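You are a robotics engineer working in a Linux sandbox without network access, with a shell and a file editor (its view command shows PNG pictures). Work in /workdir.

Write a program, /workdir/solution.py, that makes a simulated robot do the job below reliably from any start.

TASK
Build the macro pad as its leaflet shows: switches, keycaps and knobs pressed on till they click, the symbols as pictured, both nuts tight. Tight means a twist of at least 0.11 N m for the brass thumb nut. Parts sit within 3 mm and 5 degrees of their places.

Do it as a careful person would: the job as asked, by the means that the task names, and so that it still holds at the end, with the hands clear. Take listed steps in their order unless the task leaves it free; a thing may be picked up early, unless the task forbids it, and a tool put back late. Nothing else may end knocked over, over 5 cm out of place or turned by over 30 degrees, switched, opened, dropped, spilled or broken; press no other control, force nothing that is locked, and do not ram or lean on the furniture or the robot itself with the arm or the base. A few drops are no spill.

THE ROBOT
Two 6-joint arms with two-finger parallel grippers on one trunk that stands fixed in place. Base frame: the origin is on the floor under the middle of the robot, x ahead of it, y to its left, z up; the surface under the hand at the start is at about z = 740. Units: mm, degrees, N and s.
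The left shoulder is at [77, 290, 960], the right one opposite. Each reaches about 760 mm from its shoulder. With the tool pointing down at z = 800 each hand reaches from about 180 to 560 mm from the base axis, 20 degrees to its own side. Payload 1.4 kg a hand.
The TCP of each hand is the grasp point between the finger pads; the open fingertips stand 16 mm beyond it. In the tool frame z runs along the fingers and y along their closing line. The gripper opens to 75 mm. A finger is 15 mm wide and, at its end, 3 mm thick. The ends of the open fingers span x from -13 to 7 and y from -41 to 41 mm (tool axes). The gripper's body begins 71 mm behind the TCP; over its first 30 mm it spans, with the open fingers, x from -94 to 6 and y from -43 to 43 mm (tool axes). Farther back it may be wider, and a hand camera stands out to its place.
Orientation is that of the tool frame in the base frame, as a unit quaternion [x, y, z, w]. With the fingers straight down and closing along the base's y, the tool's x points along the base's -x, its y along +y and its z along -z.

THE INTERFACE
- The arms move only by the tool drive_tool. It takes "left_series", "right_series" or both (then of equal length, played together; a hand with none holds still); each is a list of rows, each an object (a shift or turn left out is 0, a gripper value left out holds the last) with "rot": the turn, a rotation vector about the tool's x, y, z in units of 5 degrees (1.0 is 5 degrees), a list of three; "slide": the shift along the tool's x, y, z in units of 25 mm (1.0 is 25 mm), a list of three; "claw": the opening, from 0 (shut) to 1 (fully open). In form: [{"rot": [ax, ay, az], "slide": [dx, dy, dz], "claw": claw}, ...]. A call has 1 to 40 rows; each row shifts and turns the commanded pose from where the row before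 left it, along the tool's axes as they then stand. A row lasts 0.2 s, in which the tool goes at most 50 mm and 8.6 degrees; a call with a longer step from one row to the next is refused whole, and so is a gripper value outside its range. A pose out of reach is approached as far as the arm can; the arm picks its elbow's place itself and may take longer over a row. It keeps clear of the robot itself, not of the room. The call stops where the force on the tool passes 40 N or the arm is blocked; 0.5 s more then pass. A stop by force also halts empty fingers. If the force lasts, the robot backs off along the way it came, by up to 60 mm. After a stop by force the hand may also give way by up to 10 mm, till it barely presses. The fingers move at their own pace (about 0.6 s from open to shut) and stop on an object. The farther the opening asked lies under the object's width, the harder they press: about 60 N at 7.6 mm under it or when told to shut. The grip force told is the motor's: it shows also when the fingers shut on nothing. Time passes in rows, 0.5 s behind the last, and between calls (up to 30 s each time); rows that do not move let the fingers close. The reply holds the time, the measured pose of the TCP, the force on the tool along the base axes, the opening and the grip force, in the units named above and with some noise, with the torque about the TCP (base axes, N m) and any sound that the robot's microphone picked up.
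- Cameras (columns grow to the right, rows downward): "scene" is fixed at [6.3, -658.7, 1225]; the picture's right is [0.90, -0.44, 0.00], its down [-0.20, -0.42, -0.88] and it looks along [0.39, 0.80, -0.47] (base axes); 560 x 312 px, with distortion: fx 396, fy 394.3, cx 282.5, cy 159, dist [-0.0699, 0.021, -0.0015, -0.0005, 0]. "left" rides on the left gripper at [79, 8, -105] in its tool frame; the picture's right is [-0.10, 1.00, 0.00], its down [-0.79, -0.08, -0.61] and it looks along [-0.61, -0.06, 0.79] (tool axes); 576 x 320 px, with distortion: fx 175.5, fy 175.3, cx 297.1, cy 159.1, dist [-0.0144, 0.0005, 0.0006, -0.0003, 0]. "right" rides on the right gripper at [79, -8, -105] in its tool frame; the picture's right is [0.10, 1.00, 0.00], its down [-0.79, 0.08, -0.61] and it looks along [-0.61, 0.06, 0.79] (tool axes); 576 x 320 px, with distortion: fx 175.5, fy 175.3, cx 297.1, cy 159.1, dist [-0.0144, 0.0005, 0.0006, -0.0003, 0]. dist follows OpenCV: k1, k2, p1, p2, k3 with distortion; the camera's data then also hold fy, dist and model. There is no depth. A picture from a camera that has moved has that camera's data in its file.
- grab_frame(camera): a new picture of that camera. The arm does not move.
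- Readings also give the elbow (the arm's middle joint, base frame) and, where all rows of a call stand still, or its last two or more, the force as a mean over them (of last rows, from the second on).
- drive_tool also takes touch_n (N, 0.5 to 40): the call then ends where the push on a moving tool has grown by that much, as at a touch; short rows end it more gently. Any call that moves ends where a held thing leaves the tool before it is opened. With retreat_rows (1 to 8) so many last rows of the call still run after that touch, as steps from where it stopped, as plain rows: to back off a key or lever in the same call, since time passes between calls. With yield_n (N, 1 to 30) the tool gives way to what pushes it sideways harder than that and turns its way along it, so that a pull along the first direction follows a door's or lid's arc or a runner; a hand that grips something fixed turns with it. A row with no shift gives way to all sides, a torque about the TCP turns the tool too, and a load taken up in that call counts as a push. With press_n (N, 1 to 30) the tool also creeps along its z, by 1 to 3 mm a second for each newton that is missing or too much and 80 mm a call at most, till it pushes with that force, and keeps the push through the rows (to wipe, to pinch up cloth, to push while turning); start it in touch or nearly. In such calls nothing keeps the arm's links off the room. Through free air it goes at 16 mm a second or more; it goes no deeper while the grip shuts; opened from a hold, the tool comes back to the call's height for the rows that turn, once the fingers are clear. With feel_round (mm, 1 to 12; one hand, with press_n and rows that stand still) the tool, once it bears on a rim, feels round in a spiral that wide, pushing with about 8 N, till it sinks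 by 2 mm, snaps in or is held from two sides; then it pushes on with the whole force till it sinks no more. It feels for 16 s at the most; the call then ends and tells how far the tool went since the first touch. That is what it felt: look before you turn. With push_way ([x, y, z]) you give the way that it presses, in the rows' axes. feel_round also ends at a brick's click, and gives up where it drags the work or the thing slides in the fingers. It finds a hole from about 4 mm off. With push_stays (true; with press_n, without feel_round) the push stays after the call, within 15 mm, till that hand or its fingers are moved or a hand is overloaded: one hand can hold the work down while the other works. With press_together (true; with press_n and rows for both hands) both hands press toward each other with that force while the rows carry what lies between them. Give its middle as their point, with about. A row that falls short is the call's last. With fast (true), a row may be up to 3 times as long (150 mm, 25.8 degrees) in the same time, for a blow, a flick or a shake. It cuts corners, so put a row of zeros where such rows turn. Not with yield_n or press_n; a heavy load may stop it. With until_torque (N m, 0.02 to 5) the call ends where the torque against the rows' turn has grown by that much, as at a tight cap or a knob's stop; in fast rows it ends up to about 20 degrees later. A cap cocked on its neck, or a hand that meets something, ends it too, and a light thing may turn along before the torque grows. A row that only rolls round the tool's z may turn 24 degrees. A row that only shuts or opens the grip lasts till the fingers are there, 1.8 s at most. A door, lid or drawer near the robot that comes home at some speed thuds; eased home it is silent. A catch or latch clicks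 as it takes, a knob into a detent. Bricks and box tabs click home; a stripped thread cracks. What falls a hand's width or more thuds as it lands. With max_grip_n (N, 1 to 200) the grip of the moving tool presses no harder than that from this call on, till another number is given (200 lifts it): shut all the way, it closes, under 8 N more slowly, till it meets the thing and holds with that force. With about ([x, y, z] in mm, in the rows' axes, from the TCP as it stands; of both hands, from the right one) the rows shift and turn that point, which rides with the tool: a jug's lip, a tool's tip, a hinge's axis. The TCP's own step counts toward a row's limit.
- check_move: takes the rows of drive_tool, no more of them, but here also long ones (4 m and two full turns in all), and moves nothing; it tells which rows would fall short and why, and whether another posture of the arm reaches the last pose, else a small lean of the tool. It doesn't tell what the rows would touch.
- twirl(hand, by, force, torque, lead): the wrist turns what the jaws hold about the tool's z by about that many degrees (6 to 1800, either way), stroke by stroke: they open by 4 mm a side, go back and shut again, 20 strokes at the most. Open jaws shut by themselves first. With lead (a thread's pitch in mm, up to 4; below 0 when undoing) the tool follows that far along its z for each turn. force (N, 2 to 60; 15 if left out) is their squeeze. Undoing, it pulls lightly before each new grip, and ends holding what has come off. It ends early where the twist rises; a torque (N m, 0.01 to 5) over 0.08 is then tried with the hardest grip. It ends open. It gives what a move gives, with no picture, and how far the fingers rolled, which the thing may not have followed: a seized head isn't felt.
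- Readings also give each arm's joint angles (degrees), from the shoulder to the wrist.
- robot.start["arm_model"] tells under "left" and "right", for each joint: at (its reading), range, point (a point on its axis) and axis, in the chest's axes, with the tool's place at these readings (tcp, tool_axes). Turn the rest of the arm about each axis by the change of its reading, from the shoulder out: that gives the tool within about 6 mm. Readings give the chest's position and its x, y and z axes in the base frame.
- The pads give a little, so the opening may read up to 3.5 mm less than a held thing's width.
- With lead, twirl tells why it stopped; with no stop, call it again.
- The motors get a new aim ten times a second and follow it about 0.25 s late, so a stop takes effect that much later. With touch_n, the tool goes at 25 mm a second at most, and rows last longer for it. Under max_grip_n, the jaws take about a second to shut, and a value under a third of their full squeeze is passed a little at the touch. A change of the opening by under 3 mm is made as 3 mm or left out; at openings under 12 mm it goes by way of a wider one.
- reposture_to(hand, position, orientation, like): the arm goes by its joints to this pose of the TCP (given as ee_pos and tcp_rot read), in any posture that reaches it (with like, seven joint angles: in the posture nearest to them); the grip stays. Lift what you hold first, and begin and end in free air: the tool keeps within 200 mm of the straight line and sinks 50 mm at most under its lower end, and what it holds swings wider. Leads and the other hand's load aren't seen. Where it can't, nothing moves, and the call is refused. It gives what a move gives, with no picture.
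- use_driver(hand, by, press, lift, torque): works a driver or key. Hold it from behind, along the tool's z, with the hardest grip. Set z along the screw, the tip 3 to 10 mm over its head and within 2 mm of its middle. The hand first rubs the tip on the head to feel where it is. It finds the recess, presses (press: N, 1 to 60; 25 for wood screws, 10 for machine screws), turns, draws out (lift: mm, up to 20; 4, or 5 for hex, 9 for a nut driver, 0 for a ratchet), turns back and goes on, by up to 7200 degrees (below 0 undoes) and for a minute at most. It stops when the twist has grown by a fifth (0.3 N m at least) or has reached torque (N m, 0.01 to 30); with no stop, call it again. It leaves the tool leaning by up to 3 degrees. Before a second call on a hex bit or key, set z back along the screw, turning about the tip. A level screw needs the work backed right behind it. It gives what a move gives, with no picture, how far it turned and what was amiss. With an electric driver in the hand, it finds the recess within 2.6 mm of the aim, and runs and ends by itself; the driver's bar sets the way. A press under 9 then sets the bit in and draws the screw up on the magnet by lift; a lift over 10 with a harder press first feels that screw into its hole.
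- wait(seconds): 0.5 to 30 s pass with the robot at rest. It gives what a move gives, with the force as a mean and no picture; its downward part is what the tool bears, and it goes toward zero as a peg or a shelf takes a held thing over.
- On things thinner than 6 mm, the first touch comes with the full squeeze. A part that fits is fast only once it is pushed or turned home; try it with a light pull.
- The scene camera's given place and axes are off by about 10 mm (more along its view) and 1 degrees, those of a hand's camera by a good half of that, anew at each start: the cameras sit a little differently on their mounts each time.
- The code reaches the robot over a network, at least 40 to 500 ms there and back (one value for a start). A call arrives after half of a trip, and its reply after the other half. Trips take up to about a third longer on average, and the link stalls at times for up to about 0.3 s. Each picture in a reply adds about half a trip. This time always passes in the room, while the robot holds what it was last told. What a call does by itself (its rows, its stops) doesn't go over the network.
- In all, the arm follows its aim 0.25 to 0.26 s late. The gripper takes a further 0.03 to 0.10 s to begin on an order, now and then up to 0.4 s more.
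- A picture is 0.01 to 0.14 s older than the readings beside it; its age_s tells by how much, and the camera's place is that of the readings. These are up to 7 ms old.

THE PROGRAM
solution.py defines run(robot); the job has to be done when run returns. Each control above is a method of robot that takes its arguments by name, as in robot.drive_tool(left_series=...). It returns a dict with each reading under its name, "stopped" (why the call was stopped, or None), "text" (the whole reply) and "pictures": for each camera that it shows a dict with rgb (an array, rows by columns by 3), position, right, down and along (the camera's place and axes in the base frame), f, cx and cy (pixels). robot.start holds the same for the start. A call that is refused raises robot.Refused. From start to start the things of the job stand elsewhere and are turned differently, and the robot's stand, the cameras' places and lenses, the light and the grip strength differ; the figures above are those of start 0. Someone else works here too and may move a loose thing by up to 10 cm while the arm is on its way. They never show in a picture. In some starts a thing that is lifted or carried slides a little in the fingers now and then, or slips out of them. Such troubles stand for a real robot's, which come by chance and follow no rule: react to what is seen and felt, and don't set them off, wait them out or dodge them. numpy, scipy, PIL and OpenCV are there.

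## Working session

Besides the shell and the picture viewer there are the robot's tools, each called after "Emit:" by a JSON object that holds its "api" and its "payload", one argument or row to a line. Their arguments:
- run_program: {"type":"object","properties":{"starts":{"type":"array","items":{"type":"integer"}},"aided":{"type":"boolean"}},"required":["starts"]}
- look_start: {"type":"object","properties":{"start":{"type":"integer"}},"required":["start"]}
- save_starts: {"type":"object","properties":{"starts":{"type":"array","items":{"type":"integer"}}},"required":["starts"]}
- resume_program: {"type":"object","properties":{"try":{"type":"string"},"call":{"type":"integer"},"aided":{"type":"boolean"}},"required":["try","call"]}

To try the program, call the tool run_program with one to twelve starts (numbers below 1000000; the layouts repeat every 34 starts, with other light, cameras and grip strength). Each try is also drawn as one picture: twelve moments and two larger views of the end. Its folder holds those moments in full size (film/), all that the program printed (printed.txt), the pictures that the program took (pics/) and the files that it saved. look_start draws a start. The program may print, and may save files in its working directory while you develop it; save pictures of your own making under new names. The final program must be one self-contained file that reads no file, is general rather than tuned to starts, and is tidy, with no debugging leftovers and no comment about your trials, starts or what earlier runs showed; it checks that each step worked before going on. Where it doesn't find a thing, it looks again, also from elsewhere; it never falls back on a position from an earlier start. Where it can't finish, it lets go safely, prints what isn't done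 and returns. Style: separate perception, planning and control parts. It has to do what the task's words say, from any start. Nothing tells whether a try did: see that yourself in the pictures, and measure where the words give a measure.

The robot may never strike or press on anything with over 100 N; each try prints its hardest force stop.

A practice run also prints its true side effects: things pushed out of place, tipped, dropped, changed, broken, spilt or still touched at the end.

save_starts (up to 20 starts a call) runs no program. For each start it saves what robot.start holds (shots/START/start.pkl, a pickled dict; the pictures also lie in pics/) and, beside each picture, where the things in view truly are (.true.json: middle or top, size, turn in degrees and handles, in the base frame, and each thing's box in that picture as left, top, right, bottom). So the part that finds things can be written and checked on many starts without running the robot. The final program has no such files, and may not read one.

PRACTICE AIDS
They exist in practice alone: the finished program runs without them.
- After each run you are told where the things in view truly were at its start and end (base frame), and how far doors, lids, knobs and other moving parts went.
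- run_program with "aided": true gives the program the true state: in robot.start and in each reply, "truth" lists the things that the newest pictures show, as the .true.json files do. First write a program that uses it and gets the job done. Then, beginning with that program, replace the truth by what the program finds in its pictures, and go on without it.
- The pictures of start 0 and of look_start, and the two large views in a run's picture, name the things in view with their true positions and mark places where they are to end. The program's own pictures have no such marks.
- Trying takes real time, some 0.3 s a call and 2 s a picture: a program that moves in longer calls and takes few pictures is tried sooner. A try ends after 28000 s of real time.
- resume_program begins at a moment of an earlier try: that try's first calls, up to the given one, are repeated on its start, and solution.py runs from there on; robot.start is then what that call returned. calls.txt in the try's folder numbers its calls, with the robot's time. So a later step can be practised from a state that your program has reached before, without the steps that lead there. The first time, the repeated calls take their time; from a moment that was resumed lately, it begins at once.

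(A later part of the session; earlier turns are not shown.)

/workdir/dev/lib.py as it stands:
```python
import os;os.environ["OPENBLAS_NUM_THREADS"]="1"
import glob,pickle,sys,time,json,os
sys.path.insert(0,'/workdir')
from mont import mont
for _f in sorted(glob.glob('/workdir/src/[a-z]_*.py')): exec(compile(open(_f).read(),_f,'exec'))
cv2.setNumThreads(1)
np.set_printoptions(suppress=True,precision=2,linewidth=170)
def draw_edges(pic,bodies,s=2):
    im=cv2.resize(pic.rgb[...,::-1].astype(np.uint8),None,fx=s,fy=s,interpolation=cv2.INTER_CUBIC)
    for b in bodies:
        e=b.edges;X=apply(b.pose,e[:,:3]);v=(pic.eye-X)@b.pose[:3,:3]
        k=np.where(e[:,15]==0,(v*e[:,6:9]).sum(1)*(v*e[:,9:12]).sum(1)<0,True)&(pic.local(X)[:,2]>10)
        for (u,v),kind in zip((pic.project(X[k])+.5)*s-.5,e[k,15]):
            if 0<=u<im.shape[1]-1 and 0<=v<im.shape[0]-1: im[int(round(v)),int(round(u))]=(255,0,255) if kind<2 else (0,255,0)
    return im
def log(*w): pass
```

Emit:
{"api": "run_program", "payload": {
  "starts": [22,29,4,19,15,0],
  "aided": true
}}

```text
start 22: the program ran to its end; ended at 2105 s after 1130 calls; force stops 0; side effects: none; picture: runs/036_start22/film.png
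truly, at the start (base frame, mm): wooden top frame middle [365.0, 30.0, 765.0], turned -90.0 degrees; key switch middle [588.0, 254.0, 748.0], turned -147.0 degrees; key switch middle [306.0, 208.0, 760.0], turned 151.0 degrees; key switch middle [437.0, 236.0, 764.0], turned 134.0 degrees; key switch middle [397.0, 230.0, 760.0], turned -113.0 degrees; key switch middle [446.0, 378.0, 748.0], turned -138.0 degrees; brass thumb nut middle [267.0, 238.0, 747.0], turned 161.0 degrees; brass thumb nut middle [341.0, 316.0, 759.0], turned -147.0 degrees; white keycap middle [612.0, -206.0, 746.0], turned -179.0 degrees; green keycap middle [592.0, 38.0, 746.0], turned 49.0 degrees; red keycap middle [267.0, -276.0, 746.0], turned 30.0 degrees; blue keycap middle [660.0, -238.0, 746.0], turned -36.0 degrees; yellow keycap middle [305.0, -324.0, 746.0], turned 60.0 degrees; encoder knob middle [293.0, 66.0, 748.0], turned 105.0 degrees; encoder knob middle [294.0, -224.0, 748.0], turned 104.0 degrees; macro pad board middle [425.0, 30.0, 751.0], turned -90.0 degrees
truly, at the end (base frame, mm): wooden top frame middle [458.0, 30.0, 775.0], turned -90.0 degrees; brass thumb nut middle [459.0, 149.0, 785.0], turned 110.0 degrees; brass thumb nut middle [459.0, -87.0, 785.0], turned 172.0 degrees; white keycap middle [459.0, 113.0, 785.0], turned -90.0 degrees; green keycap middle [459.0, 94.0, 785.0], turned -91.0 degrees; red keycap middle [459.0, 75.0, 785.0], turned -90.0 degrees; blue keycap middle [459.0, 56.0, 785.0], turned -91.0 degrees; yellow keycap middle [459.0, 37.0, 785.0], turned -91.0 degrees; encoder knob middle [459.0, -3.0, 787.0], turned 44.0 degrees; encoder knob middle [459.0, -43.0, 787.0], turned 44.0 degrees
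trying again: the red keycap is not where it was
trying again: the green keycap is not where it was
failed [] left 0 calls 1130

start 29: the program ran to its end; ended at 2352 s after 1047 calls; force stops 0; side effects: none; picture: runs/036_start29/film.png
truly, at the start (base frame, mm): wooden top frame middle [315.0, -20.0, 765.0], turned -90.0 degrees; key switch middle [533.0, -23.0, 748.0], turned -24.0 degrees; key switch middle [282.0, 264.0, 760.0], turned 175.0 degrees; key switch middle [540.0, 84.0, 748.0], turned -49.0 degrees; key switch middle [323.0, 186.0, 760.0], turned 26.0 degrees; key switch middle [370.0, 335.0, 748.0], turned -65.0 degrees; brass thumb nut middle [520.0, 23.0, 747.0], turned -118.0 degrees; brass thumb nut middle [535.0, 195.0, 747.0], turned -150.0 degrees; white keycap middle [541.0, -172.0, 746.0], turned -102.0 degrees; green keycap middle [475.0, -204.0, 758.0], turned -45.0 degrees; red keycap middle [208.0, -336.0, 746.0], turned 175.0 degrees; blue keycap middle [552.0, -258.0, 746.0], turned -128.0 degrees; yellow keycap middle [396.0, -314.0, 758.0], turned -158.0 degrees; encoder knob middle [257.0, -200.0, 760.0], turned -180.0 degrees; encoder knob middle [480.0, -356.0, 748.0], turned 165.0 degrees; macro pad case middle [430.0, -20.0, 770.0], turned -90.0 degrees
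truly, at the end (base frame, mm): wooden top frame middle [434.0, -21.0, 775.0], turned -91.0 degrees; key switch middle [434.0, -14.0, 774.0], turned -1.0 degrees; key switch middle [435.0, 43.0, 774.0], turned 179.0 degrees; key switch middle [435.0, 5.0, 774.0], turned -1.0 degrees; key switch middle [435.0, 62.0, 774.0], turned -1.0 degrees; key switch middle [435.0, 24.0, 774.0], turned -91.0 degrees; brass thumb nut middle [433.0, -138.0, 785.0], turned 133.0 degrees; brass thumb nut middle [436.0, 98.0, 785.0], turned 167.0 degrees; white keycap middle [435.0, 62.0, 785.0], turned -90.0 degrees; green keycap middle [435.0, 43.0, 785.0], turned -90.0 degrees; red keycap middle [435.0, 24.0, 785.0], turned -90.0 degrees; blue keycap middle [435.0, 5.0, 785.0], turned -91.0 degrees; yellow keycap middle [434.0, -14.0, 785.0], turned -91.0 degrees; encoder knob middle [433.0, -94.0, 787.0], turned 44.0 degrees; encoder knob middle [434.0, -54.0, 787.0], turned -151.0 degrees
trying again: something has slipped out of the fingers
trying again: something has slipped out of the fingers
failed [] left 0 calls 1047

start 4: the program ran to its end; ended at 2265 s after 1306 calls; force stops 0; side effects: none; picture: runs/036_start4/film.png
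truly, at the start (base frame, mm): wooden top frame middle [415.0, -20.0, 765.0], turned -90.0 degrees; key switch middle [332.0, 190.0, 748.0], turned -179.0 degrees; key switch middle [587.0, -96.0, 760.0], turned 103.0 degrees; key switch middle [315.0, 237.0, 748.0], turned -43.0 degrees; key switch middle [533.0, 158.0, 760.0], turned -12.0 degrees; key switch middle [386.0, 298.0, 748.0], turned -44.0 degrees; brass thumb nut middle [343.0, 6.0, 747.0], turned -116.0 degrees; brass thumb nut middle [443.0, 194.0, 759.0], turned 77.0 degrees; white keycap middle [331.0, -144.0, 746.0], turned -58.0 degrees; green keycap middle [458.0, -219.0, 758.0], turned -111.0 degrees; red keycap middle [401.0, -273.0, 758.0], turned 6.0 degrees; blue keycap middle [682.0, -280.0, 746.0], turned 172.0 degrees; yellow keycap middle [398.0, -311.0, 758.0], turned -40.0 degrees; encoder knob middle [367.0, -228.0, 760.0], turned 178.0 degrees; encoder knob middle [565.0, -358.0, 748.0], turned -62.0 degrees; macro pad board middle [475.0, -20.0, 751.0], turned -90.0 degrees
truly, at the end (base frame, mm): wooden top frame middle [491.0, -20.0, 775.0], turned -91.0 degrees; key switch middle [493.0, 62.0, 774.0], turned 180.0 degrees; key switch middle [492.0, -15.0, 774.0], turned 179.0 degrees; brass thumb nut middle [490.0, -138.0, 785.0], turned 137.0 degrees; brass thumb nut middle [493.0, 98.0, 785.0], turned 52.0 degrees; white keycap middle [493.0, 62.0, 785.0], turned -90.0 degrees; green keycap middle [493.0, 43.0, 785.0], turned -90.0 degrees; red keycap middle [492.0, 24.0, 785.0], turned -92.0 degrees; blue keycap middle [492.0, 5.0, 785.0], turned -90.0 degrees; yellow keycap middle [492.0, -15.0, 785.0], turned -91.0 degrees; encoder knob middle [491.0, -54.0,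 787.0], turned -169.0 degrees; encoder knob middle [491.0, -94.0, 787.0], turned -34.0 degrees
trying again: the red keycap does not go in
trying again: the blue keycap is not where it was
trying again: the blue keycap does not go in
failed [] left 0 calls 1306

start 19: the program ran to its end; ended at 9360 s after 2698 calls; force stops 0; side effects: none; picture: runs/036_start19/film.png
truly, at the start (base frame, mm): wooden top frame middle [415.0, -70.0, 765.0], turned -90.0 degrees; key switch middle [371.0, 164.0, 760.0], turned -12.0 degrees; key switch middle [638.0, 144.0, 748.0], turned -14.0 degrees; key switch middle [437.0, 142.0, 760.0], turned -121.0 degrees; key switch middle [335.0, -60.0, 748.0], turned -25.0 degrees; key switch middle [318.0, 55.0, 748.0], turned 31.0 degrees; brass thumb nut middle [509.0, 89.0, 759.0], turned -13.0 degrees; brass thumb nut middle [499.0, 252.0, 747.0], turned 90.0 degrees; white keycap middle [619.0, -6.0, 746.0], turned 33.0 degrees; green keycap middle [357.0, -262.0, 758.0], turned -101.0 degrees; red keycap middle [441.0, -365.0, 758.0], turned 139.0 degrees; blue keycap middle [385.0, -431.0, 746.0], turned 32.0 degrees; yellow keycap middle [630.0, -411.0, 746.0], turned 173.0 degrees; encoder knob middle [474.0, -115.0, 760.0], turned -135.0 degrees; encoder knob middle [607.0, -325.0, 748.0], turned -92.0 degrees; macro pad board middle [475.0, -70.0, 751.0], turned -90.0 degrees
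truly, at the end (base frame, mm): wooden top frame middle [415.0, -70.0, 765.0], turned -90.0 degrees; key switch middle [494.0, -25.0, 774.0], turned 0.0 degrees; key switch middle [692.0, 163.0, 748.0], turned -14.0 degrees; key switch middle [494.0, -44.0, 774.0], turned -90.0 degrees; key switch middle [493.0, 13.0, 774.0], turned -1.0 degrees; key switch middle [494.0, -6.0, 774.0], turned 0.0 degrees; brass thumb nut middle [509.0, 89.0, 759.0], turned -13.0 degrees; brass thumb nut middle [499.0, 252.0, 747.0], turned 90.0 degrees; white keycap middle [619.0, -6.0, 746.0], turned 33.0 degrees; green keycap middle [357.0, -262.0, 758.0], turned -101.0 degrees; red keycap middle [441.0, -365.0, 758.0], turned 139.0 degrees; blue keycap middle [385.0, -431.0, 746.0], turned 32.0 degrees; yellow keycap middle [630.0, -411.0, 746.0], turned 173.0 degrees; encoder knob middle [474.0, -245.0, 760.0], turned 16.0 degrees; encoder knob middle [607.0, -325.0, 748.0], turned -92.0 degrees
trying again: the switch does not go in
trying again: no switch is to be found
trying again: the switch does not lie well in the fingers
trying again: no switch is to be found
trying again: no switch is to be found
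trying again: no switch is to be found
trying again: no switch is to be found
trying again: no switch is to be found
trying again: no switch is to be found
failed ['switch 5'] left 10 calls 2698

start 15: the program ran to its end; ended at 2045 s after 1069 calls; force stops 0; side effects: none; picture: runs/036_start15/film.png
truly, at the start (base frame, mm): wooden top frame middle [315.0, 80.0, 765.0], turned -90.0 degrees; key switch middle [320.0, 399.0, 748.0], turned 142.0 degrees; key switch middle [404.0, 344.0, 760.0], turned 123.0 degrees; key switch middle [530.0, 238.0, 748.0], turned -75.0 degrees; key switch middle [491.0, 66.0, 760.0], turned 129.0 degrees; key switch middle [367.0, 113.0, 760.0], turned 142.0 degrees; brass thumb nut middle [349.0, 439.0, 747.0], turned -158.0 degrees; brass thumb nut middle [356.0, 397.0, 747.0], turned -143.0 degrees; white keycap middle [546.0, 113.0, 746.0], turned 25.0 degrees; green keycap middle [535.0, -32.0, 746.0], turned 80.0 degrees; red keycap middle [270.0, -171.0, 758.0], turned -40.0 degrees; blue keycap middle [624.0, -170.0, 746.0], turned -89.0 degrees; yellow keycap middle [492.0, -132.0, 758.0], turned -117.0 degrees; encoder knob middle [236.0, -94.0, 748.0], turned -166.0 degrees; encoder knob middle [389.0, -162.0, 760.0], turned -45.0 degrees; macro pad board middle [375.0, 80.0, 751.0], turned -90.0 degrees
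truly, at the end (base frame, mm): wooden top frame middle [431.0, 81.0, 775.0], turned -89.0 degrees; brass thumb nut middle [433.0, -37.0, 785.0], turned 123.0 degrees; brass thumb nut middle [430.0, 199.0, 785.0], turned 172.0 degrees; white keycap middle [431.0, 163.0, 785.0], turned -88.0 degrees; green keycap middle [431.0, 144.0, 785.0], turned -89.0 degrees; red keycap middle [431.0, 125.0, 785.0], turned -89.0 degrees; blue keycap middle [431.0, 106.0, 785.0], turned -89.0 degrees; yellow keycap middle [432.0, 87.0, 785.0], turned -90.0 degrees; encoder knob middle [432.0, 7.0, 787.0], turned -31.0 degrees; encoder knob middle [432.0, 47.0, 787.0], turned 166.0 degrees
trying again: the knob is not where it was
failed [] left 0 calls 1069

start 0: the program ran to its end; ended at 2180 s after 1218 calls; force stops 0; side effects: none; picture: runs/036_start0/film.png
truly, at the start (base frame, mm): wooden top frame middle [365.0, 30.0, 765.0], turned -90.0 degrees; key switch middle [409.0, 356.0, 748.0], turned 29.0 degrees; key switch middle [577.0, -19.0, 748.0], turned -131.0 degrees; key switch middle [542.0, 119.0, 760.0], turned -9.0 degrees; key switch middle [537.0, 192.0, 760.0], turned -103.0 degrees; key switch middle [522.0, 368.0, 748.0], turned 133.0 degrees; brass thumb nut middle [575.0, 39.0, 747.0], turned 72.0 degrees; brass thumb nut middle [441.0, 193.0, 759.0], turned 86.0 degrees; white keycap middle [528.0, -151.0, 758.0], turned 97.0 degrees; green keycap middle [287.0, 131.0, 746.0], turned -126.0 degrees; red keycap middle [413.0, -262.0, 758.0], turned -76.0 degrees; blue keycap middle [319.0, -263.0, 758.0], turned 172.0 degrees; yellow keycap middle [415.0, -212.0, 758.0], turned 95.0 degrees; encoder knob middle [292.0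, -8.0, 748.0], turned 4.0 degrees; encoder knob middle [474.0, -260.0, 760.0], turned -106.0 degrees; macro pad board middle [425.0, 30.0, 751.0], turned -90.0 degrees
truly, at the end (base frame, mm): wooden top frame middle [447.0, 30.0, 775.0], turned -91.0 degrees; key switch middle [449.0, 93.0, 774.0], turned -1.0 degrees; key switch middle [448.0, 36.0, 774.0], turned -91.0 degrees; key switch middle [448.0, 55.0, 774.0], turned 179.0 degrees; key switch middle [450.0, 112.0, 774.0], turned 89.0 degrees; brass thumb nut middle [445.0, -88.0, 785.0], turned -5.0 degrees; brass thumb nut middle [450.0, 148.0, 785.0], turned 39.0 degrees; white keycap middle [450.0, 112.0, 785.0], turned -91.0 degrees; green keycap middle [449.0, 93.0, 785.0], turned -91.0 degrees; red keycap middle [449.0, 74.0, 785.0], turned -92.0 degrees; blue keycap middle [448.0, 55.0, 785.0], turned -92.0 degrees; yellow keycap middle [448.0, 36.0, 785.0], turned -92.0 degrees; encoder knob middle [446.0, -44.0, 787.0], turned -56.0 degrees; encoder knob middle [447.0, -4.0, 787.0], turned -61.0 degrees
trying again: the switch does not lie well in the fingers
trying again: the switch is not where it was
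trying again: the fingers do not get round the switch
failed [] left 0 calls 1218
```

View /workdir/runs/036_start29/film.png

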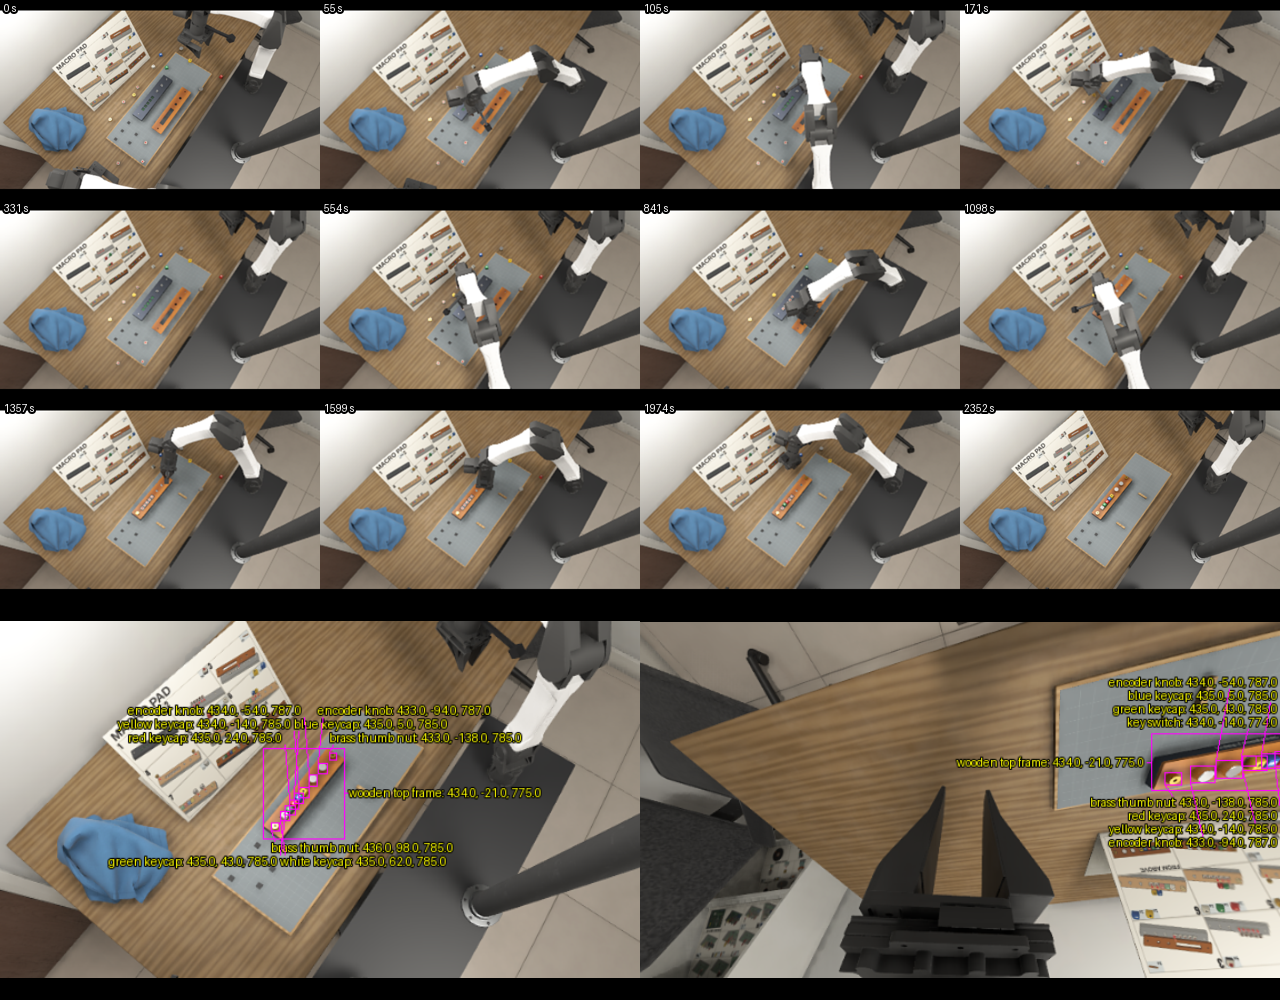

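```bash
cd /workdir/runs; grep -v "   held\|inspect.* 3 [0-9][0-9][0-9]\|locate 1\|   nut" 036_start19/log.txt | cut -c1-170 | sed -n 1,135p
```

```text
0 origin [475.0 -70.0 752.0] 
20 DONE finding the board clock 42 real 34 cpu 3
58 spots (2.70 (35 157)) (2.70 (152 -340)) (2.70 (-90 -362)) (2.40 (22 322)) (2.40 (-35 -292)) (2.30 (-117 -192)) (1.90 (140 -250)) (1.80 (-35 217)) (1.80 (-100 240)) (1.
97 inspect [155.0 217.5 -5.0] 3 () () [155.0 217.5 -4.0]y0t0 (#93 #95 #97) <->
103 inspect [167.5 212.5 -5.0] 3 () () [167.5 212.5 -4.0]y0t0 (#99 #101 #103) <->
137 spots (1.80 (147 62)) (1.30 (207 237)) (1.20 (227 232)) (0.80 (-90 130)) (0.80 (-92 -50)) (0.70 (25 -62)) (0.70 (42 165)) 
141 inspect [-90.0 130.0 7.0] 3 () () [-90.0 130.0 8.0]y0t0 (#85 #139 #141) <->
145 inspect [-92.5 -50.0 7.0] 3 () () [-92.5 -50.0 8.0]y0t0 (#66 #143 #145) <->
149 inspect [25.0 -62.5 7.0] 3 () () [25.0 -62.5 8.0]y0t0 (#60 #147 #149) <->
187 spots (1.50 (147 62)) (1.50 (207 237)) (1.30 (225 232)) (0.70 (-25 -302)) 
231 spots (1.70 (147 67)) (1.40 (207 237)) (1.40 (-40 125)) (1.30 (225 232)) (0.80 (52 -135)) (0.70 (-25 -302)) (0.60 (-57 -135)) (0.60 (-127 -200)) (0.50 (22 -125)) (0.5
235 inspect [-40.0 125.0 7.0] 3 () () [-40.0 125.0 24.0]y0t0 (#231 #233 #235) <->
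239 inspect [52.5 -135.0 7.0] 3 () () [52.5 -135.0 8.0]y0t0 (#199 #237 #239) <->
241 surplus knob [-61.3 -143.1 12.8]y-84t82 () 
247 inspect [22.5 -125.0 7.0] 3 () () [22.5 -125.0 8.0]y0t0 (#237 #239 #247) <->
258 inspect [20.0 125.0 7.0] 3 () () [20.0 125.0 8.0]y0t0 (#209 #213 #258) <->
258 inspect [22.5 0.0 7.0] 3 () () [22.5 0.0 8.0]y0t0 (#203 #251 #223) <->
258 inspect [25.0 -102.5 7.0] 3 () () [25.0 -102.5 8.0]y0t0 (#247 #217 #237) <->
261 inspect [22.5 -65.0 7.0] 3 () () [22.5 -65.0 8.0]y0t0 (#219 #203 #261) <->
261 inspect [22.5 35.0 7.0] 3 () () [22.5 35.0 8.0]y0t0 (#251 #205 #207) <->
265 inspect [-95.0 130.0 7.0] 3 () () [-95.0 130.0 8.0]y0t0 (#231 #263 #265) <->
272 inspect [-115.0 300.0 -5.0] 3 () () [-115.0 300.0 -4.0]y0t0 (#268 #270 #272) <->
278 inspect [72.5 277.5 10.5] 3 () () [72.5 277.5 11.5]y0t0 (#274 #276 #278) <->
285 inspect [122.5 -277.5 -5.0] 3 () () [122.5 -277.5 -4.0]y0t0 (#281 #283 #285) <knob [132 -255 -4] y-92 t0>
289 inspect [-110.0 -302.5 -5.0] 3 () () [-110.0 -302.5 -4.0]y0t0 (#194 #287 #289) <->
289 inspect [-87.5 -302.5 -5.0] 3 () () [-87.5 -302.5 -4.0]y0t0 (#191 #289 #194) <->
289 stock (switch [-139.7 10.2 -3.3]y65t0 switch [-156.7 125.1 -3.0]y31t0 switch [-103.7 234.0 8.8]y77t0 switch [-37.8 212.1 8.5]y59t0 nut [24.1 321.7 -4.9]y0t0 green key
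289 DONE finding the parts clock 1159 real 1002 cpu 437
289 plan move knob [-1.0 -44.7 8.6]y0t0 (right y-75 l0 o32 sq1 c0.0) [0.4 -173.6 21.6]y-105t180 
291 hover 177 180 180 0.37 [-1.1 -44.5 8.6]y0t0 [-1.1 -44.5 8.6]y0t0 #291 <knob [-1 -45 8] y-135 t0>
307 closed 20.7 21.7 [0.6 0.6 -0.1][0.1 -0.3 0.0] [2.5 0.0 13.3] wanted [1.5 0.0 13.0] <knob [-1 -45 8] y-135 t0> case[55.0 0.2]0.0
315 put [-0.8 -174.4 8.9]y150t0 [0.7 -1.0 -0.3][-0.2 0.0 -0.1] <knob [2 -174 14] y16 t0> case[55.0 0.2]0.0
317 plan drag 1 [17.0 -117.8 20.0] 0.00 right -75.0 0.00 
325 pull 2.00 [-2.7 1.2 0.0] [-2.6 0.1 0.1] [2.7 -1.2 -0.3][-0.1 0.6 -0.2] 
326 pull 3.20 [-2.6 1.4 0.0] [8.1 0.9 0.5] [2.6 -1.4 -0.6][-0.2 0.8 -0.2] 
327 pull 3.20 [-13.6 1.5 0.0] [7.0 1.1 0.4] [13.5 -1.5 -0.3][-0.0 -1.2 -0.3] 
328 pull 3.20 [-18.2 1.2 0.0] [8.9 1.8 0.0] [18.2 -1.2 -0.5][-0.3 0.0 0.1] 
329 pull 4.40 [-18.9 1.6 0.0] [8.8 0.9 -0.1] [18.9 -1.6 -1.1][-0.5 0.9 0.2] 
330 pull 4.40 [-32.8 2.9 0.0] [-1.3 0.4 -1.4] [32.7 -2.9 -0.4][-0.1 -1.7 -0.3] 
331 pull 4.40 [-39.0 0.3 0.0] [9.1 2.1 0.8] [39.0 -0.3 -0.4][-0.1 -0.8 0.1] 
335 plan drag 0 [17.0 116.0 19.9] 1.43 left -45.0 20.0 
345 pull 3.20 [-1.9 -0.8 -0.0] [-1.9 1.2 -0.9] [1.9 0.8 0.1][0.3 0.4 0.2] 
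346 pull 4.40 [-3.0 1.0 -0.0] [8.8 -3.0 1.2] [3.0 -1.0 -0.0][0.3 0.3 0.0] 
347 pull 4.40 [-7.4 1.9 -0.0] [5.5 -1.7 0.0] [7.3 -1.9 0.2][0.4 -0.4 0.1] 
348 pull 4.40 [-10.4 2.4 0.0] [8.9 -3.2 0.9] [10.4 -2.4 -0.0][0.4 -0.3 0.1] 
349 pull 4.40 [-14.5 2.8 0.0] [9.6 -1.8 0.9] [14.5 -2.8 -0.2][0.3 -0.5 0.1] 
350 pull 4.40 [-20.3 3.4 -0.0] [3.3 0.8 -0.1] [20.3 -3.4 0.1][0.1 -0.7 0.1] 
351 pull 4.40 [-24.7 3.5 0.0] [8.6 -0.7 0.7] [24.7 -3.5 -0.2][0.3 -0.4 0.0] 
352 pull 4.40 [-27.6 3.2 0.0] [13.3 -3.0 -0.1] [27.6 -3.2 -0.8][0.6 -0.0 -0.1] 
353 pull 4.40 [-30.6 3.4 0.0] [7.7 0.5 0.8] [30.6 -3.4 -0.3][0.3 -0.2 -0.2] 
354 pull 5.60 [-32.5 3.0 0.0] [8.6 -0.3 -0.6] [32.5 -3.0 -0.5][0.4 -0.1 -0.1] 
355 pull 5.60 [-38.3 2.6 0.0] [6.8 1.6 -0.2] [38.2 -2.6 -0.4][0.2 -0.9 -0.1] 
359 DONE drawing the case nearer clock 1274 real 1069 cpu 442
359 plan fit switch [-139.7 10.2 -3.3]y65t0 (left y-25 l20 o25 sq1 c0.0) 2.31 0.00 
361 hover 595 583 589 0.28 [-139.2 10.5 -3.3]y64t0 [-138.2 10.0 -4.5]y64t0 #361 <sw [-140 10 -4] y-25 t0>
385 closed 14.4 14.6 [-0.8 -0.7 -0.5][-0.1 0.3 0.1] [5.2 0.0 14.7] wanted [4.3 0.0 13.9] <sw [-140 10 -4] y-25 t0> case[19.3 1.7]0.1
394 gauge [-15.0 0.0] [-0.0 -0.6 0.1] 3.40 [5.0 0.0 14.8] #394 <sw [4 83 28] y-1 t0> case[19.8 1.7]0.1
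396 gauge [-15.0 0.0] [-0.9 0.3 0.1] 5.00 [4.9 0.0 14.9] #396 <sw [3 84 28] y-1 t0> case[19.8 1.6]0.1
400 peck [0.00 0.00] [1.3 -2.5 -0.1] 3.60 0 #400 <sw [20 81 28] y-1 t0> case[19.7 1.7]0.1
402 peck [0.00 0.00] [1.6 -2.0 -0.2] 5.20 0 #402 <sw [20 82 28] y-1 t0> case[19.7 1.8]0.1
404 peck [0.00 0.00] [-1.4 1.0 -0.2] 5.50 0 #404 <sw [17 85 28] y-1 t0> case[19.6 1.7]0.1
406 peck [0.00 0.00] [-1.3 2.4 -0.2] 3.00 0 #406 <sw [17 86 28] y-1 t1> case[19.6 1.7]0.1
408 peck [0.1 -0.6] [-1.5 1.3 -0.2] 2.80 0 #408 <sw [17 84 28] y-1 t0> case[19.7 1.7]0.1
410 peck [0.4 0.6] [1.4 -1.1 -0.3] 3.40 0 #410 <sw [20 83 28] y-1 t1> case[19.7 1.8]0.1
412 peck [-0.8 -0.1] [2.8 -1.4 -0.2] 3.30 0 #412 <sw [21 82 28] y-1 t0> case[19.6 1.7]0.1
414 peck [0.8 -0.5] [-3.0 1.7 -0.4] -0.80 0 #414 <sw [17 85 28] y-1 t0> case[19.6 1.7]0.1
416 peck [-0.3 1.0] [0.5 -1.4 -1.9] 1.30 0 #416 <sw [19 83 27] y-1 t1> case[19.6 1.7]0.1
417 reply heard: snap 
418 pressed 1 5.90 0.09 #418 <sw [19 84 22] y-1 t0> case[19.6 1.8]0.2
421    height 199 216 [0.2 -0.1 -5.7] [19.9 83.7 21.9]y0t0 #421 
421 seen -5.65 1 <sw [19 84 22] y-1 t0> case[19.5 1.7]0.2
421 DONE switch 1 clock 1352 real 1132 cpu 449
421 plan fit switch [-156.7 125.1 -3.0]y31t0 (right y121 l20 o25 sq1 c0.0) 2.30 90.0 
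424 hover 631 630 637 2.18 [-156.8 124.9 -3.0]y31t0 [-157.2 125.5 -3.8]y31t0 #424 <sw [-157 125 -4] y31 t0>
435 closed 14.4 14.6 [-0.3 -0.8 -0.6][-0.2 0.1 0.2] [4.5 0.0 14.0] wanted [4.3 -0.0 13.9] <sw [-157 125 -4] y31 t0> case[19.5 1.8]0.2
444 gauge [-15.0 0.0] [3.1 -0.4 0.3] 5.20 [4.2 0.0 14.5] #444 <sw [7 64 28] y0 t0> case[19.1 1.7]0.3
446 gauge [-15.0 0.0] [2.4 0.4 0.0] 6.60 [4.1 0.0 14.5] #446 <sw [6 64 28] y1 t0> case[19.1 1.6]0.4
450 peck [0.00 0.00] [-2.4 0.8 -0.0] 4.10 0 #450 <sw [16 64 28] y1 t0> case[19.2 1.6]0.4
452 peck [0.00 0.00] [-3.1 1.0 -0.0] 3.30 0 #452 <sw [16 65 28] y1 t0> case[19.2 1.6]0.4
454 peck [0.00 0.00] [-1.7 0.1 -0.1] 2.90 0 #454 <sw [17 64 28] y1 t1> case[19.3 1.5]0.4
456 peck [0.00 0.00] [1.4 -0.4 -0.0] 4.60 0 #456 <sw [20 63 28] y1 t0> case[19.2 1.5]0.4
458 peck [0.1 -0.6] [1.7 -0.3 -0.1] 6.50 0 #458 <sw [20 63 28] y0 t0> case[19.2 1.5]0.4
460 peck [0.4 0.6] [-0.5 0.2 -4.5] 2.30 0 #460 <sw [19 64 24] y1 t0> case[19.3 1.5]0.4
462 pressed 0 4.46 0.00 #462 <sw [19 64 24] y1 t0> case[19.2 1.5]0.4
465    height 398 416 [-0.2 0.2 -4.3] [18.6 65.6 22.8]y-1t0 #465 
465 seen -4.29 0 <sw [19 64 23] y0 t0> case[19.3 1.4]0.4
468 top [0.1 0.9 0.9] <sw [19 64 23] y0 t0> case[19.3 1.4]0.4
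469 reply heard: snap 
471    height 578 600 [0.2 0.0 -5.2] [19.0 65.5 21.6]y1t0 #471 
471 seen -5.22 1 <sw [19 84 22] y-1 t0> case[19.3 1.4]0.4
471 DONE switch 2 clock 1426 real 1183 cpu 455
471 plan fit switch [-103.7 234.0 8.8]y77t0 (right y77 l30 o25 sq1 c0.0) 3.26 90.0 
473 hover 391 384 402 0.74 [-104.0 233.9 8.8]y77t0 [-103.8 235.1 7.9]y77t0 #473 <sw [-104 234 8] y-12 t0>
495 closed 14.4 14.6 [-0.5 -0.0 0.2][0.1 -0.1 -0.4] [5.1 0.0 14.0] wanted [4.5 0.0 13.9] <sw [-104 234 8] y-12 t0> case[19.3 1.4]0.4
504 gauge [-15.0 0.0] [-0.3 -0.4 1.0] 4.00 [4.4 0.0 14.1] #504 <sw [3 45 28] y0 t3> case[19.2 1.4]0.3
506 gauge [-15.0 0.0] [-0.15 0.42 0.03] 4.30 [2.8 0.0 15.0] #506 <sw [4 46 28] y1 t2> case[19.2 1.4]0.3
510 peck [0.00 0.00] [2.4 0.4 0.0] 4.00 0 #510 <sw [21 44 28] y0 t2> case[19.2 1.5]0.2
512 peck [0.00 0.00] [0.6 1.0 -1.4] 1.50 0 #512 <sw [19 45 27] y0 t2> case[19.2 1.5]0.2
514 peck [0.00 0.00] [0.0 1.3 -3.5] 2.20 0 #514 <sw [19 45 25] y0 t2> case[19.2 1.6]0.2
516 pressed 0 3.55 0.00 #516 <sw [19 45 25] y0 t2> case[19.1 1.7]0.2
519    height 339 305 [0.1 0.1 -4.3] [19.1 48.5 26.0]y1t37 #519 
519 seen -4.31 0 <sw [19 64 22] y0 t0> case[19.1 1.6]0.2
522 top [1.2 -1.3 0.8] <sw [19 45 23] y0 t0> case[19.1 1.6]0.2
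524 top [-0.1 -1.4 0.2] <sw [19 46 23] y0 t3> case[19.2 1.5]0.2
525 reply heard: snap 
527    height 482 488 [0.1 0.2 -5.3] [19.1 46.4 21.9]y1t0 #527 
527 seen -5.31 1 <sw [19 64 22] y0 t0> case[19.1 1.5]0.2
527 DONE switch 3 clock 1498 real 1232 cpu 460
527 plan fit switch [-37.8 212.1 8.5]y59t0 (right y59 l30 o25 sq1 c0.0) 3.25 90.0 
529 hover 356 340 347 0.97 [-37.6 212.1 8.5]y59t0 [-37.1 212.9 7.8]y60t0 #529 <sw [-38 212 8] y-121 t0>
556 closed 14.4 14.6 [0.8 -0.5 0.1][0.3 -0.4 -0.3] [6.9 0.0 15.2] wanted [4.5 0.0 13.9] <sw [-38 212 8] y-121 t0> case[19.2 1.7]0.2
565 gauge [-15.0 0.0] [1.0 0.4 0.9] 3.30 [3.4 -0.0 13.7] #565 <sw [5 26 29] y-90 t5> case[19.1 1.7]0.3
567 gauge [-15.0 0.0] [0.8 1.7 0.0] 3.90 [3.4 -0.0 13.7] #567 <sw [4 27 29] y-90 t6> case[19.0 1.7]0.4
571 peck [0.00 0.00] [-0.3 -2.0 0.1] 3.40 0 #571 <sw [18 24 29] y-90 t6> case[19.0 1.8]0.3
573 peck [0.00 0.00] [0.8 0.2 -1.0] 3.20 0 #573 <sw [19 26 28] y-90 t6> case[19.1 1.8]0.3
575 peck [0.00 0.00] [-0.1 0.1 -1.7] 1.50 0 #575 <sw [19 26 27] y-90 t5> case[19.1 1.7]0.3
577 pressed 0 2.50 0.00 #577 <sw [18 26 26] y-90 t5> case[19.1 1.6]0.3
583 gauge [-15.0 0.0] [-0.05 -0.43 0.04] 4.20 [3.5 -0.0 13.7] #583 <sw [4 25 29] y-90 t6> case[19.1 1.6]0.3
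585 gauge [-15.0 0.0] [-0.3 -1.0 -0.0] 3.90 [3.5 -0.0 13.7] #585 <sw [3 25 29] y-90 t6> case[19.1 1.6]0.4
589 peck [0.00 0.00] [0.5 -0.0 -1.0] 1.40 0 #589 <sw [19 26 28] y-90 t6> case[19.1 1.7]0.3
591 peck [0.1 -0.6] [-0.3 0.4 -1.3] 1.60 0 #591 <sw [18 26 27] y-90 t6> case[19.1 1.7]0.3
593 peck [0.4 0.6] [-0.4 1.1 0.1] 4.50 0 #593 <sw [19 27 29] y-90 t5> case[19.1 1.7]0.3
595 peck [-0.8 -0.1] [0.4 0.2 -2.6] 3.80 0 #595 <sw [18 26 26] y-90 t6> case[19.1 1.6]0.3
597 pressed 0 2.51 0.00 #597 <sw [18 26 26] y-90 t6> case[19.1 1.6]0.3
603 gauge [-15.0 0.0] [-1.7 -0.9 0.0] 3.10 [3.5 -0.0 13.7] #603 <sw [2 25 29] y-90 t5> case[19.0 1.7]0.3
605 gauge [-15.0 0.0] [0.0 0.8 0.0] 5.40 [2.2 -0.0 14.5] #605 <sw [4 26 29] y-90 t6> case[19.1 1.6]0.3
609 peck [0.8 -0.5] [-1.3 -1.8 -0.0] 2.40 0 #609 <sw [18 22 29] y-90 t5> case[19.0 1.7]0.3
611 peck [-0.3 1.0] [0.8 -1.7 0.0] 2.30 0 #611 <sw [19 24 29] y-90 t5> case[19.1 1.6]0.3
613 peck [-0.5 -1.0] [0.5 0.8 0.1] 2.70 0 #613 <sw [19 24 29] y-90 t6> case[19.1 1.7]0.3
619 gauge [-15.0 0.0] [0.23 0.16 0.04] 3.70 [2.2 -0.0 14.5] #619 <sw [4 24 29] y-90 t5> case[19.1 1.7]0.3
621 gauge [-15.0 0.0] [0.8 -0.4 -0.0] 4.70 [2.0 -0.0 14.6] #621 <sw [4 24 29] y-90 t6> case[19.0 1.8]0.3
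625 peck [1.1 0.4] [1.2 0.9 -0.9] 3.80 0 #625 <sw [21 26 28] y-90 t6> case[19.1 1.8]0.3
627 peck [-1.2 0.5] [-0.8 -0.4 0.0] 5.00 0 #627 <sw [17 24 29] y-90 t5> case[18.9 1.9]0.3
629 peck [0.6 -1.2] [-1.6 1.9 0.1] 2.70 0 #629 <sw [17 25 29] y-89 t6> case[19.0 1.8]0.3
631 peck [0.4 1.3] [-2.5 -1.8 0.0] 4.20 0 #631 <sw [17 24 29] y-90 t5> case[19.0 1.8]0.3
```

```bash
cd /workdir/runs; for s in 22 29 4 15 0; do echo == $s; grep DONE 036_start$s/log.txt | awk '{n=$1; printf "%s:%s ", n, $(NF-2)} END {print "cpu",$NF}'; done;  grep -v "   held\|locate 1\|   nut\|gauge\| peck" 036_start19/log.txt | cut -c1-170 | awk '$1>631' | sed -n 1,60p; grep "inspect" 036_start19/log.txt | awk '$1>100 && $1<140' | cut -c1-170
```

```text
== 22
21:31 124:368 161:404 199:441 231:479 278:526 327:568 367:609 414:651 538:948 682:1185 764:1285 868:1375 926:1417 969:1469 1061:1560 1097:1608 1128:1651 cpu 194
== 29
20:37 128:409 128:409 170:469 203:510 238:552 272:590 339:653 359:674 480:989 618:1266 700:1342 810:1451 863:1504 914:1576 966:1632 1000:1687 1045:1762 cpu 185
== 4
21:30 125:373 180:420 223:461 273:521 319:569 363:612 435:686 480:719 627:1007 762:1274 916:1443 956:1487 1016:1544 1057:1593 1225:1818 1265:1863 1304:1906 cpu 184
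== 15
20:30 127:379 127:379 163:431 218:481 251:523 297:568 339:608 371:629 480:921 620:1190 688:1240 775:1322 815:1362 860:1401 969:1477 1008:1534 1067:1624 cpu 181
== 0
20:33 126:384 164:422 211:482 246:520 288:559 343:608 594:843 622:872 739:1145 877:1420 923:1451 970:1502 1027:1562 1069:1616 1117:1663 1168:1723 1216:1779 cpu 199
639 pressed 0 2.63 0.00 #639 <sw [18 26 26] y-90 t5> case[19.1 1.9]0.3
681 pressed 0 2.49 0.00 #681 <sw [18 26 26] y-90 t5> case[19.1 1.9]0.3
693 TROUBLE the switch does not go in 
701 put [-47.9 199.9 7.5]y90t0 [-0.0 0.1 0.5][0.0 0.2 -0.0] <sw [-48 198 14] y-89 t5> case[18.9 2.1]0.3
703 plan fit switch [-47.9 199.9 8.0]y90t0 (right y90 l30 o25 sq1 c0.2) 4.86 90.0 
705 hover 555 518 514 0.64 [-47.8 197.9 8.0]y91t0 [-47.8 197.4 8.3]y1t0 #705 <sw [-48 197 8] y-90 t0>
725 closed 14.4 14.6 [-0.5 0.2 -0.1][-0.0 -0.1 -0.0] [3.6 0.0 13.8] wanted [4.5 0.0 13.9] <sw [-48 197 8] y-90 t0> case[19.0 2.1]0.2
744 pressed 0 3.18 0.00 #744 <sw [19 25 25] y-89 t2> case[18.9 1.8]0.3
747    height 299 303 [-0.1 0.0 -4.4] [18.7 28.7 25.5]y0t33 #747 
747 seen -4.40 0 <sw [19 45 22] y0 t0> case[18.9 1.7]0.3
750 top [-1.8 1.8 -0.8] <sw [19 25 23] y-90 t0> case[18.9 1.7]0.3
752 top [-1.5 1.8 -0.7] <sw [19 25 23] y-90 t0> case[18.9 1.6]0.3
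754 top [-1.4 0.3 1.6] <sw [19 26 23] y-90 t1> case[18.9 1.5]0.3
755 reply heard: snap 
757    height 556 555 [0.1 0.0 -5.6] [18.9 26.5 21.8]y0t0 #757 
757 seen -5.56 1 <sw [19 45 22] y0 t0> case[18.9 1.5]0.3
757 DONE switch 4 clock 1786 real 1461 cpu 473
795 spots (2.70 (35 160)) (2.70 (152 -340)) (2.70 (-90 -362)) (2.50 (22 322)) (2.40 (-35 -292)) (2.30 (-117 -192)) (1.90 (140 -250)) (1.70 (147 62)) (1.40 (207 235)) (1.3
802 inspect [35.0 160.0 7.0] 3 566 nut [34.3 159.1 7.1]y0t0 (#798 #800 #802) <nut [34 159 7] y-13 t0>
808 inspect [22.5 322.5 -5.0] 3 505 nut [24.1 321.5 -4.9]y0t0 (#804 #806 #808) <nut [24 322 -5] y90 t0>
815 inspect [-2.5 -185.0 7.0] 3 759 knob [-0.0 -174.6 8.6]y0t0 (#811 #813 #815) <knob [-1 -175 8] y16 t0>
821 inspect [-35.0 -292.5 7.0] 3 648 red keycap [-33.6 -294.9 6.8]y140t0 (#817 #819 #821) <red [-34 -295 6] y139 t0>
825 inspect [-90.0 -362.5 -5.0] 3 452 blue keycap [-90.2 -360.9 -5.0]y32t0 (#819 #823 #825) <blue [-90 -361 -6] y32 t0>
829 inspect [-117.5 -192.5 7.0] 3 833 green keycap [-117.7 -191.6 6.7]y-102t0 (#813 #827 #829) <green [-118 -192 6] y-101 t0>
835 inspect [140.0 -250.0 -5.0] 3 1137 knob [131.9 -254.8 -3.4]y0t0 (#831 #833 #835) <knob [132 -255 -4] y-92 t0>
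842 inspect [152.5 -340.0 -5.0] 3 552 yellow keycap [155.2 -340.3 -5.3]y173t0 (#837 #839 #842) <yellow [155 -341 -6] y173 t0>
842 spots (1.80 (147 62)) (1.40 (207 235)) (1.30 (225 232)) (0.70 (7 135)) 
847 inspect [7.5 135.0 7.0] 3 () () [7.5 135.0 8.0]y0t0 (#802 #845 #847) <->
884 spots (1.70 (147 62)) (1.50 (207 237)) (1.40 (222 232)) (0.70 (-25 -302)) (0.60 (25 160)) 
889 inspect [25.0 160.0 7.0] 3 480 nut [34.4 159.3 7.1]y0t0 (#861 #886 #889) <nut [34 159 7] y-13 t0>
897 inspect [-25.0 -302.5 -5.0] 3 575 red keycap [-33.7 -294.9 6.7]y138t0 (#892 #894 #897) <red [-34 -295 6] y139 t0>
934 spots (1.80 (147 65)) (1.50 (210 237)) (1.40 (225 232)) (0.80 (-32 132)) (0.70 (-25 -300)) (0.70 (10 -137)) (0.60 (72 277)) (0.60 (25 157)) (0.60 (-125 -200)) (0.50 (
934 inspect [-32.5 132.5 7.0] 3 () () [-32.5 132.5 24.0]y0t0 (#916 #889 #912) <->
937 inspect [10.0 -137.5 7.0] 3 () () [10.0 -137.5 8.0]y0t0 (#902 #918 #937) <->
943 inspect [-125.0 -200.0 -5.0] 3 452 green keycap [-117.5 -191.5 6.7]y-100t0 (#939 #941 #943) <green [-118 -192 6] y-101 t0>
945 inspect [-55.0 -135.0 7.0] 3 () () [-55.0 -135.0 8.0]y0t0 (#920 #904 #945) <->
952 inspect [72.5 277.5 10.5] 3 () () [72.5 277.5 11.5]y0t0 (#948 #950 #952) <->
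952 inspect [-17.5 127.5 7.0] 3 205 knob [-23.6 119.6 11.4]y1t86 (#916 #889 #934) <->
952 surplus knob [-23.6 119.6 11.4]y1t86 () 
957 inspect [-5.0 -190.0 7.0] 3 569 knob [-0.7 -174.5 8.6]y0t0 (#937 #955 #957) <knob [-1 -175 8] y16 t0>
957 inspect [-25.0 -135.0 7.0] 3 () () [-25.0 -135.0 8.0]y0t0 (#957 #937 #918) <->
964 inspect [120.0 -280.0 -5.0] 3 () () [120.0 -280.0 -4.0]y0t0 (#959 #961 #964) <knob [132 -255 -4] y-92 t0>
970 inspect [110.0 -300.0 -5.0] 3 () () [110.0 -300.0 -4.0]y0t0 (#966 #968 #970) <->
972 inspect [-105.0 -302.5 -5.0] 3 () () [-105.0 -302.5 -4.0]y0t0 (#897 #892 #972) <->
974 inspect [-100.0 -370.0 -5.0] 3 () () [-100.0 -370.0 -4.0]y0t0 (#972 #892 #974) <blue [-90 -361 -6] y32 t0>
979 inspect [112.5 300.0 -5.0] 3 () () [112.5 300.0 -4.0]y0t0 (#948 #977 #979) <->
985 inspect [-115.0 302.5 -5.0] 3 () () [-115.0 302.5 -4.0]y0t0 (#981 #983 #985) <->
985 TROUBLE no switch is to be found 
1023 spots (2.70 (-90 -362)) (2.70 (35 160)) (2.60 (152 -340)) (2.60 (-35 -292)) (2.40 (22 322)) (2.20 (-117 -192)) (2.10 (140 -250)) (1.60 (147 62)) (1.60 (207 235)) (1.
1030 inspect [35.0 160.0 7.0] 3 529 nut [34.4 159.1 7.1]y0t0 (#1026 #1028 #1030) <nut [34 159 7] y-13 t0>
1036 inspect [22.5 322.5 -5.0] 3 408 nut [24.2 321.6 -4.9]y0t0 (#1032 #1034 #1036) <nut [24 322 -5] y90 t0>
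1043 inspect [7.5 -177.5 7.0] 3 368 knob [-0.5 -174.7 8.6]y0t0 (#1039 #1041 #1043) <knob [-1 -175 8] y16 t0>
1049 inspect [-35.0 -292.5 7.0] 3 626 red keycap [-33.7 -294.9 6.8]y139t0 (#1045 #1047 #1049) <red [-34 -295 6] y139 t0>
1053 inspect [-90.0 -362.5 -5.0] 3 494 blue keycap [-90.2 -360.9 -5.0]y32t0 (#1049 #1051 #1053) <blue [-90 -361 -6] y32 t0>
1059 inspect [-117.5 -192.5 7.0] 3 630 green keycap [-117.7 -191.4 6.8]y-101t0 (#1055 #1057 #1059) <green [-118 -192 6] y-101 t0>
1066 inspect [140.0 -250.0 -5.0] 3 1002 knob [131.8 -254.8 -3.4]y0t0 (#1062 #1064 #1066) <knob [132 -255 -4] y-92 t0>
1073 inspect [152.5 -340.0 -5.0] 3 576 yellow keycap [154.9 -340.1 -5.2]y174t0 (#1068 #1070 #1073) <yellow [155 -341 -6] y173 t0>
1073 spots (1.70 (147 62)) (1.50 (207 235)) (1.40 (225 232)) (0.60 (125 -267)) 
1077 inspect [125.0 -267.5 -5.0] 3 1185 knob [131.3 -255.6 -2.9]y0t0 (#1064 #1075 #1077) <knob [132 -255 -4] y-92 t0>
1115 spots (1.60 (150 65)) (1.30 (207 232)) 
103 inspect [167.5 212.5 -5.0] 3 () () [167.5 212.5 -4.0]y0t0 (#99 #101 #103) <->
109 inspect [22.5 322.5 -5.0] 3 500 nut [24.1 321.7 -4.9]y0t0 (#105 #107 #109) <nut [24 322 -5] y90 t0>
116 inspect [-117.5 -192.5 7.0] 3 676 green keycap [-117.9 -191.8 6.7]y-102t0 (#112 #114 #116) <green [-118 -192 6] y-101 t0>
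122 inspect [-35.0 -292.5 7.0] 3 677 red keycap [-33.7 -294.9 6.9]y139t0 (#118 #120 #122) <red [-34 -295 6] y139 t0>
126 inspect [-90.0 -362.5 -5.0] 3 562 blue keycap [-90.1 -360.9 -4.9]y32t0 (#120 #124 #126) <blue [-90 -361 -6] y32 t0>
133 inspect [152.5 -340.0 -5.0] 3 534 yellow keycap [155.2 -340.0 -5.5]y174t0 (#128 #130 #133) <yellow [155 -341 -6] y173 t0>
137 inspect [140.0 -250.0 -5.0] 3 2135 knob [131.9 -254.8 -3.4]y0t0 (#130 #135 #137) <knob [132 -255 -4] y-92 t0>
137 inspect [-12.5 -45.0 7.0] 3 654 knob [-0.3 -44.7 8.7]y0t0 (#62 #60 #64) <knob [-1 -45 8] y-135 t0>
```

```bash
cd /workdir/dev; python rp.py 36 19 217,233,-4,45 95-103 134-137 183-187 && cp ../v/a.png ../v/b.png; python rp.py 36 19 f 103 137
```

```text
(no output)
```

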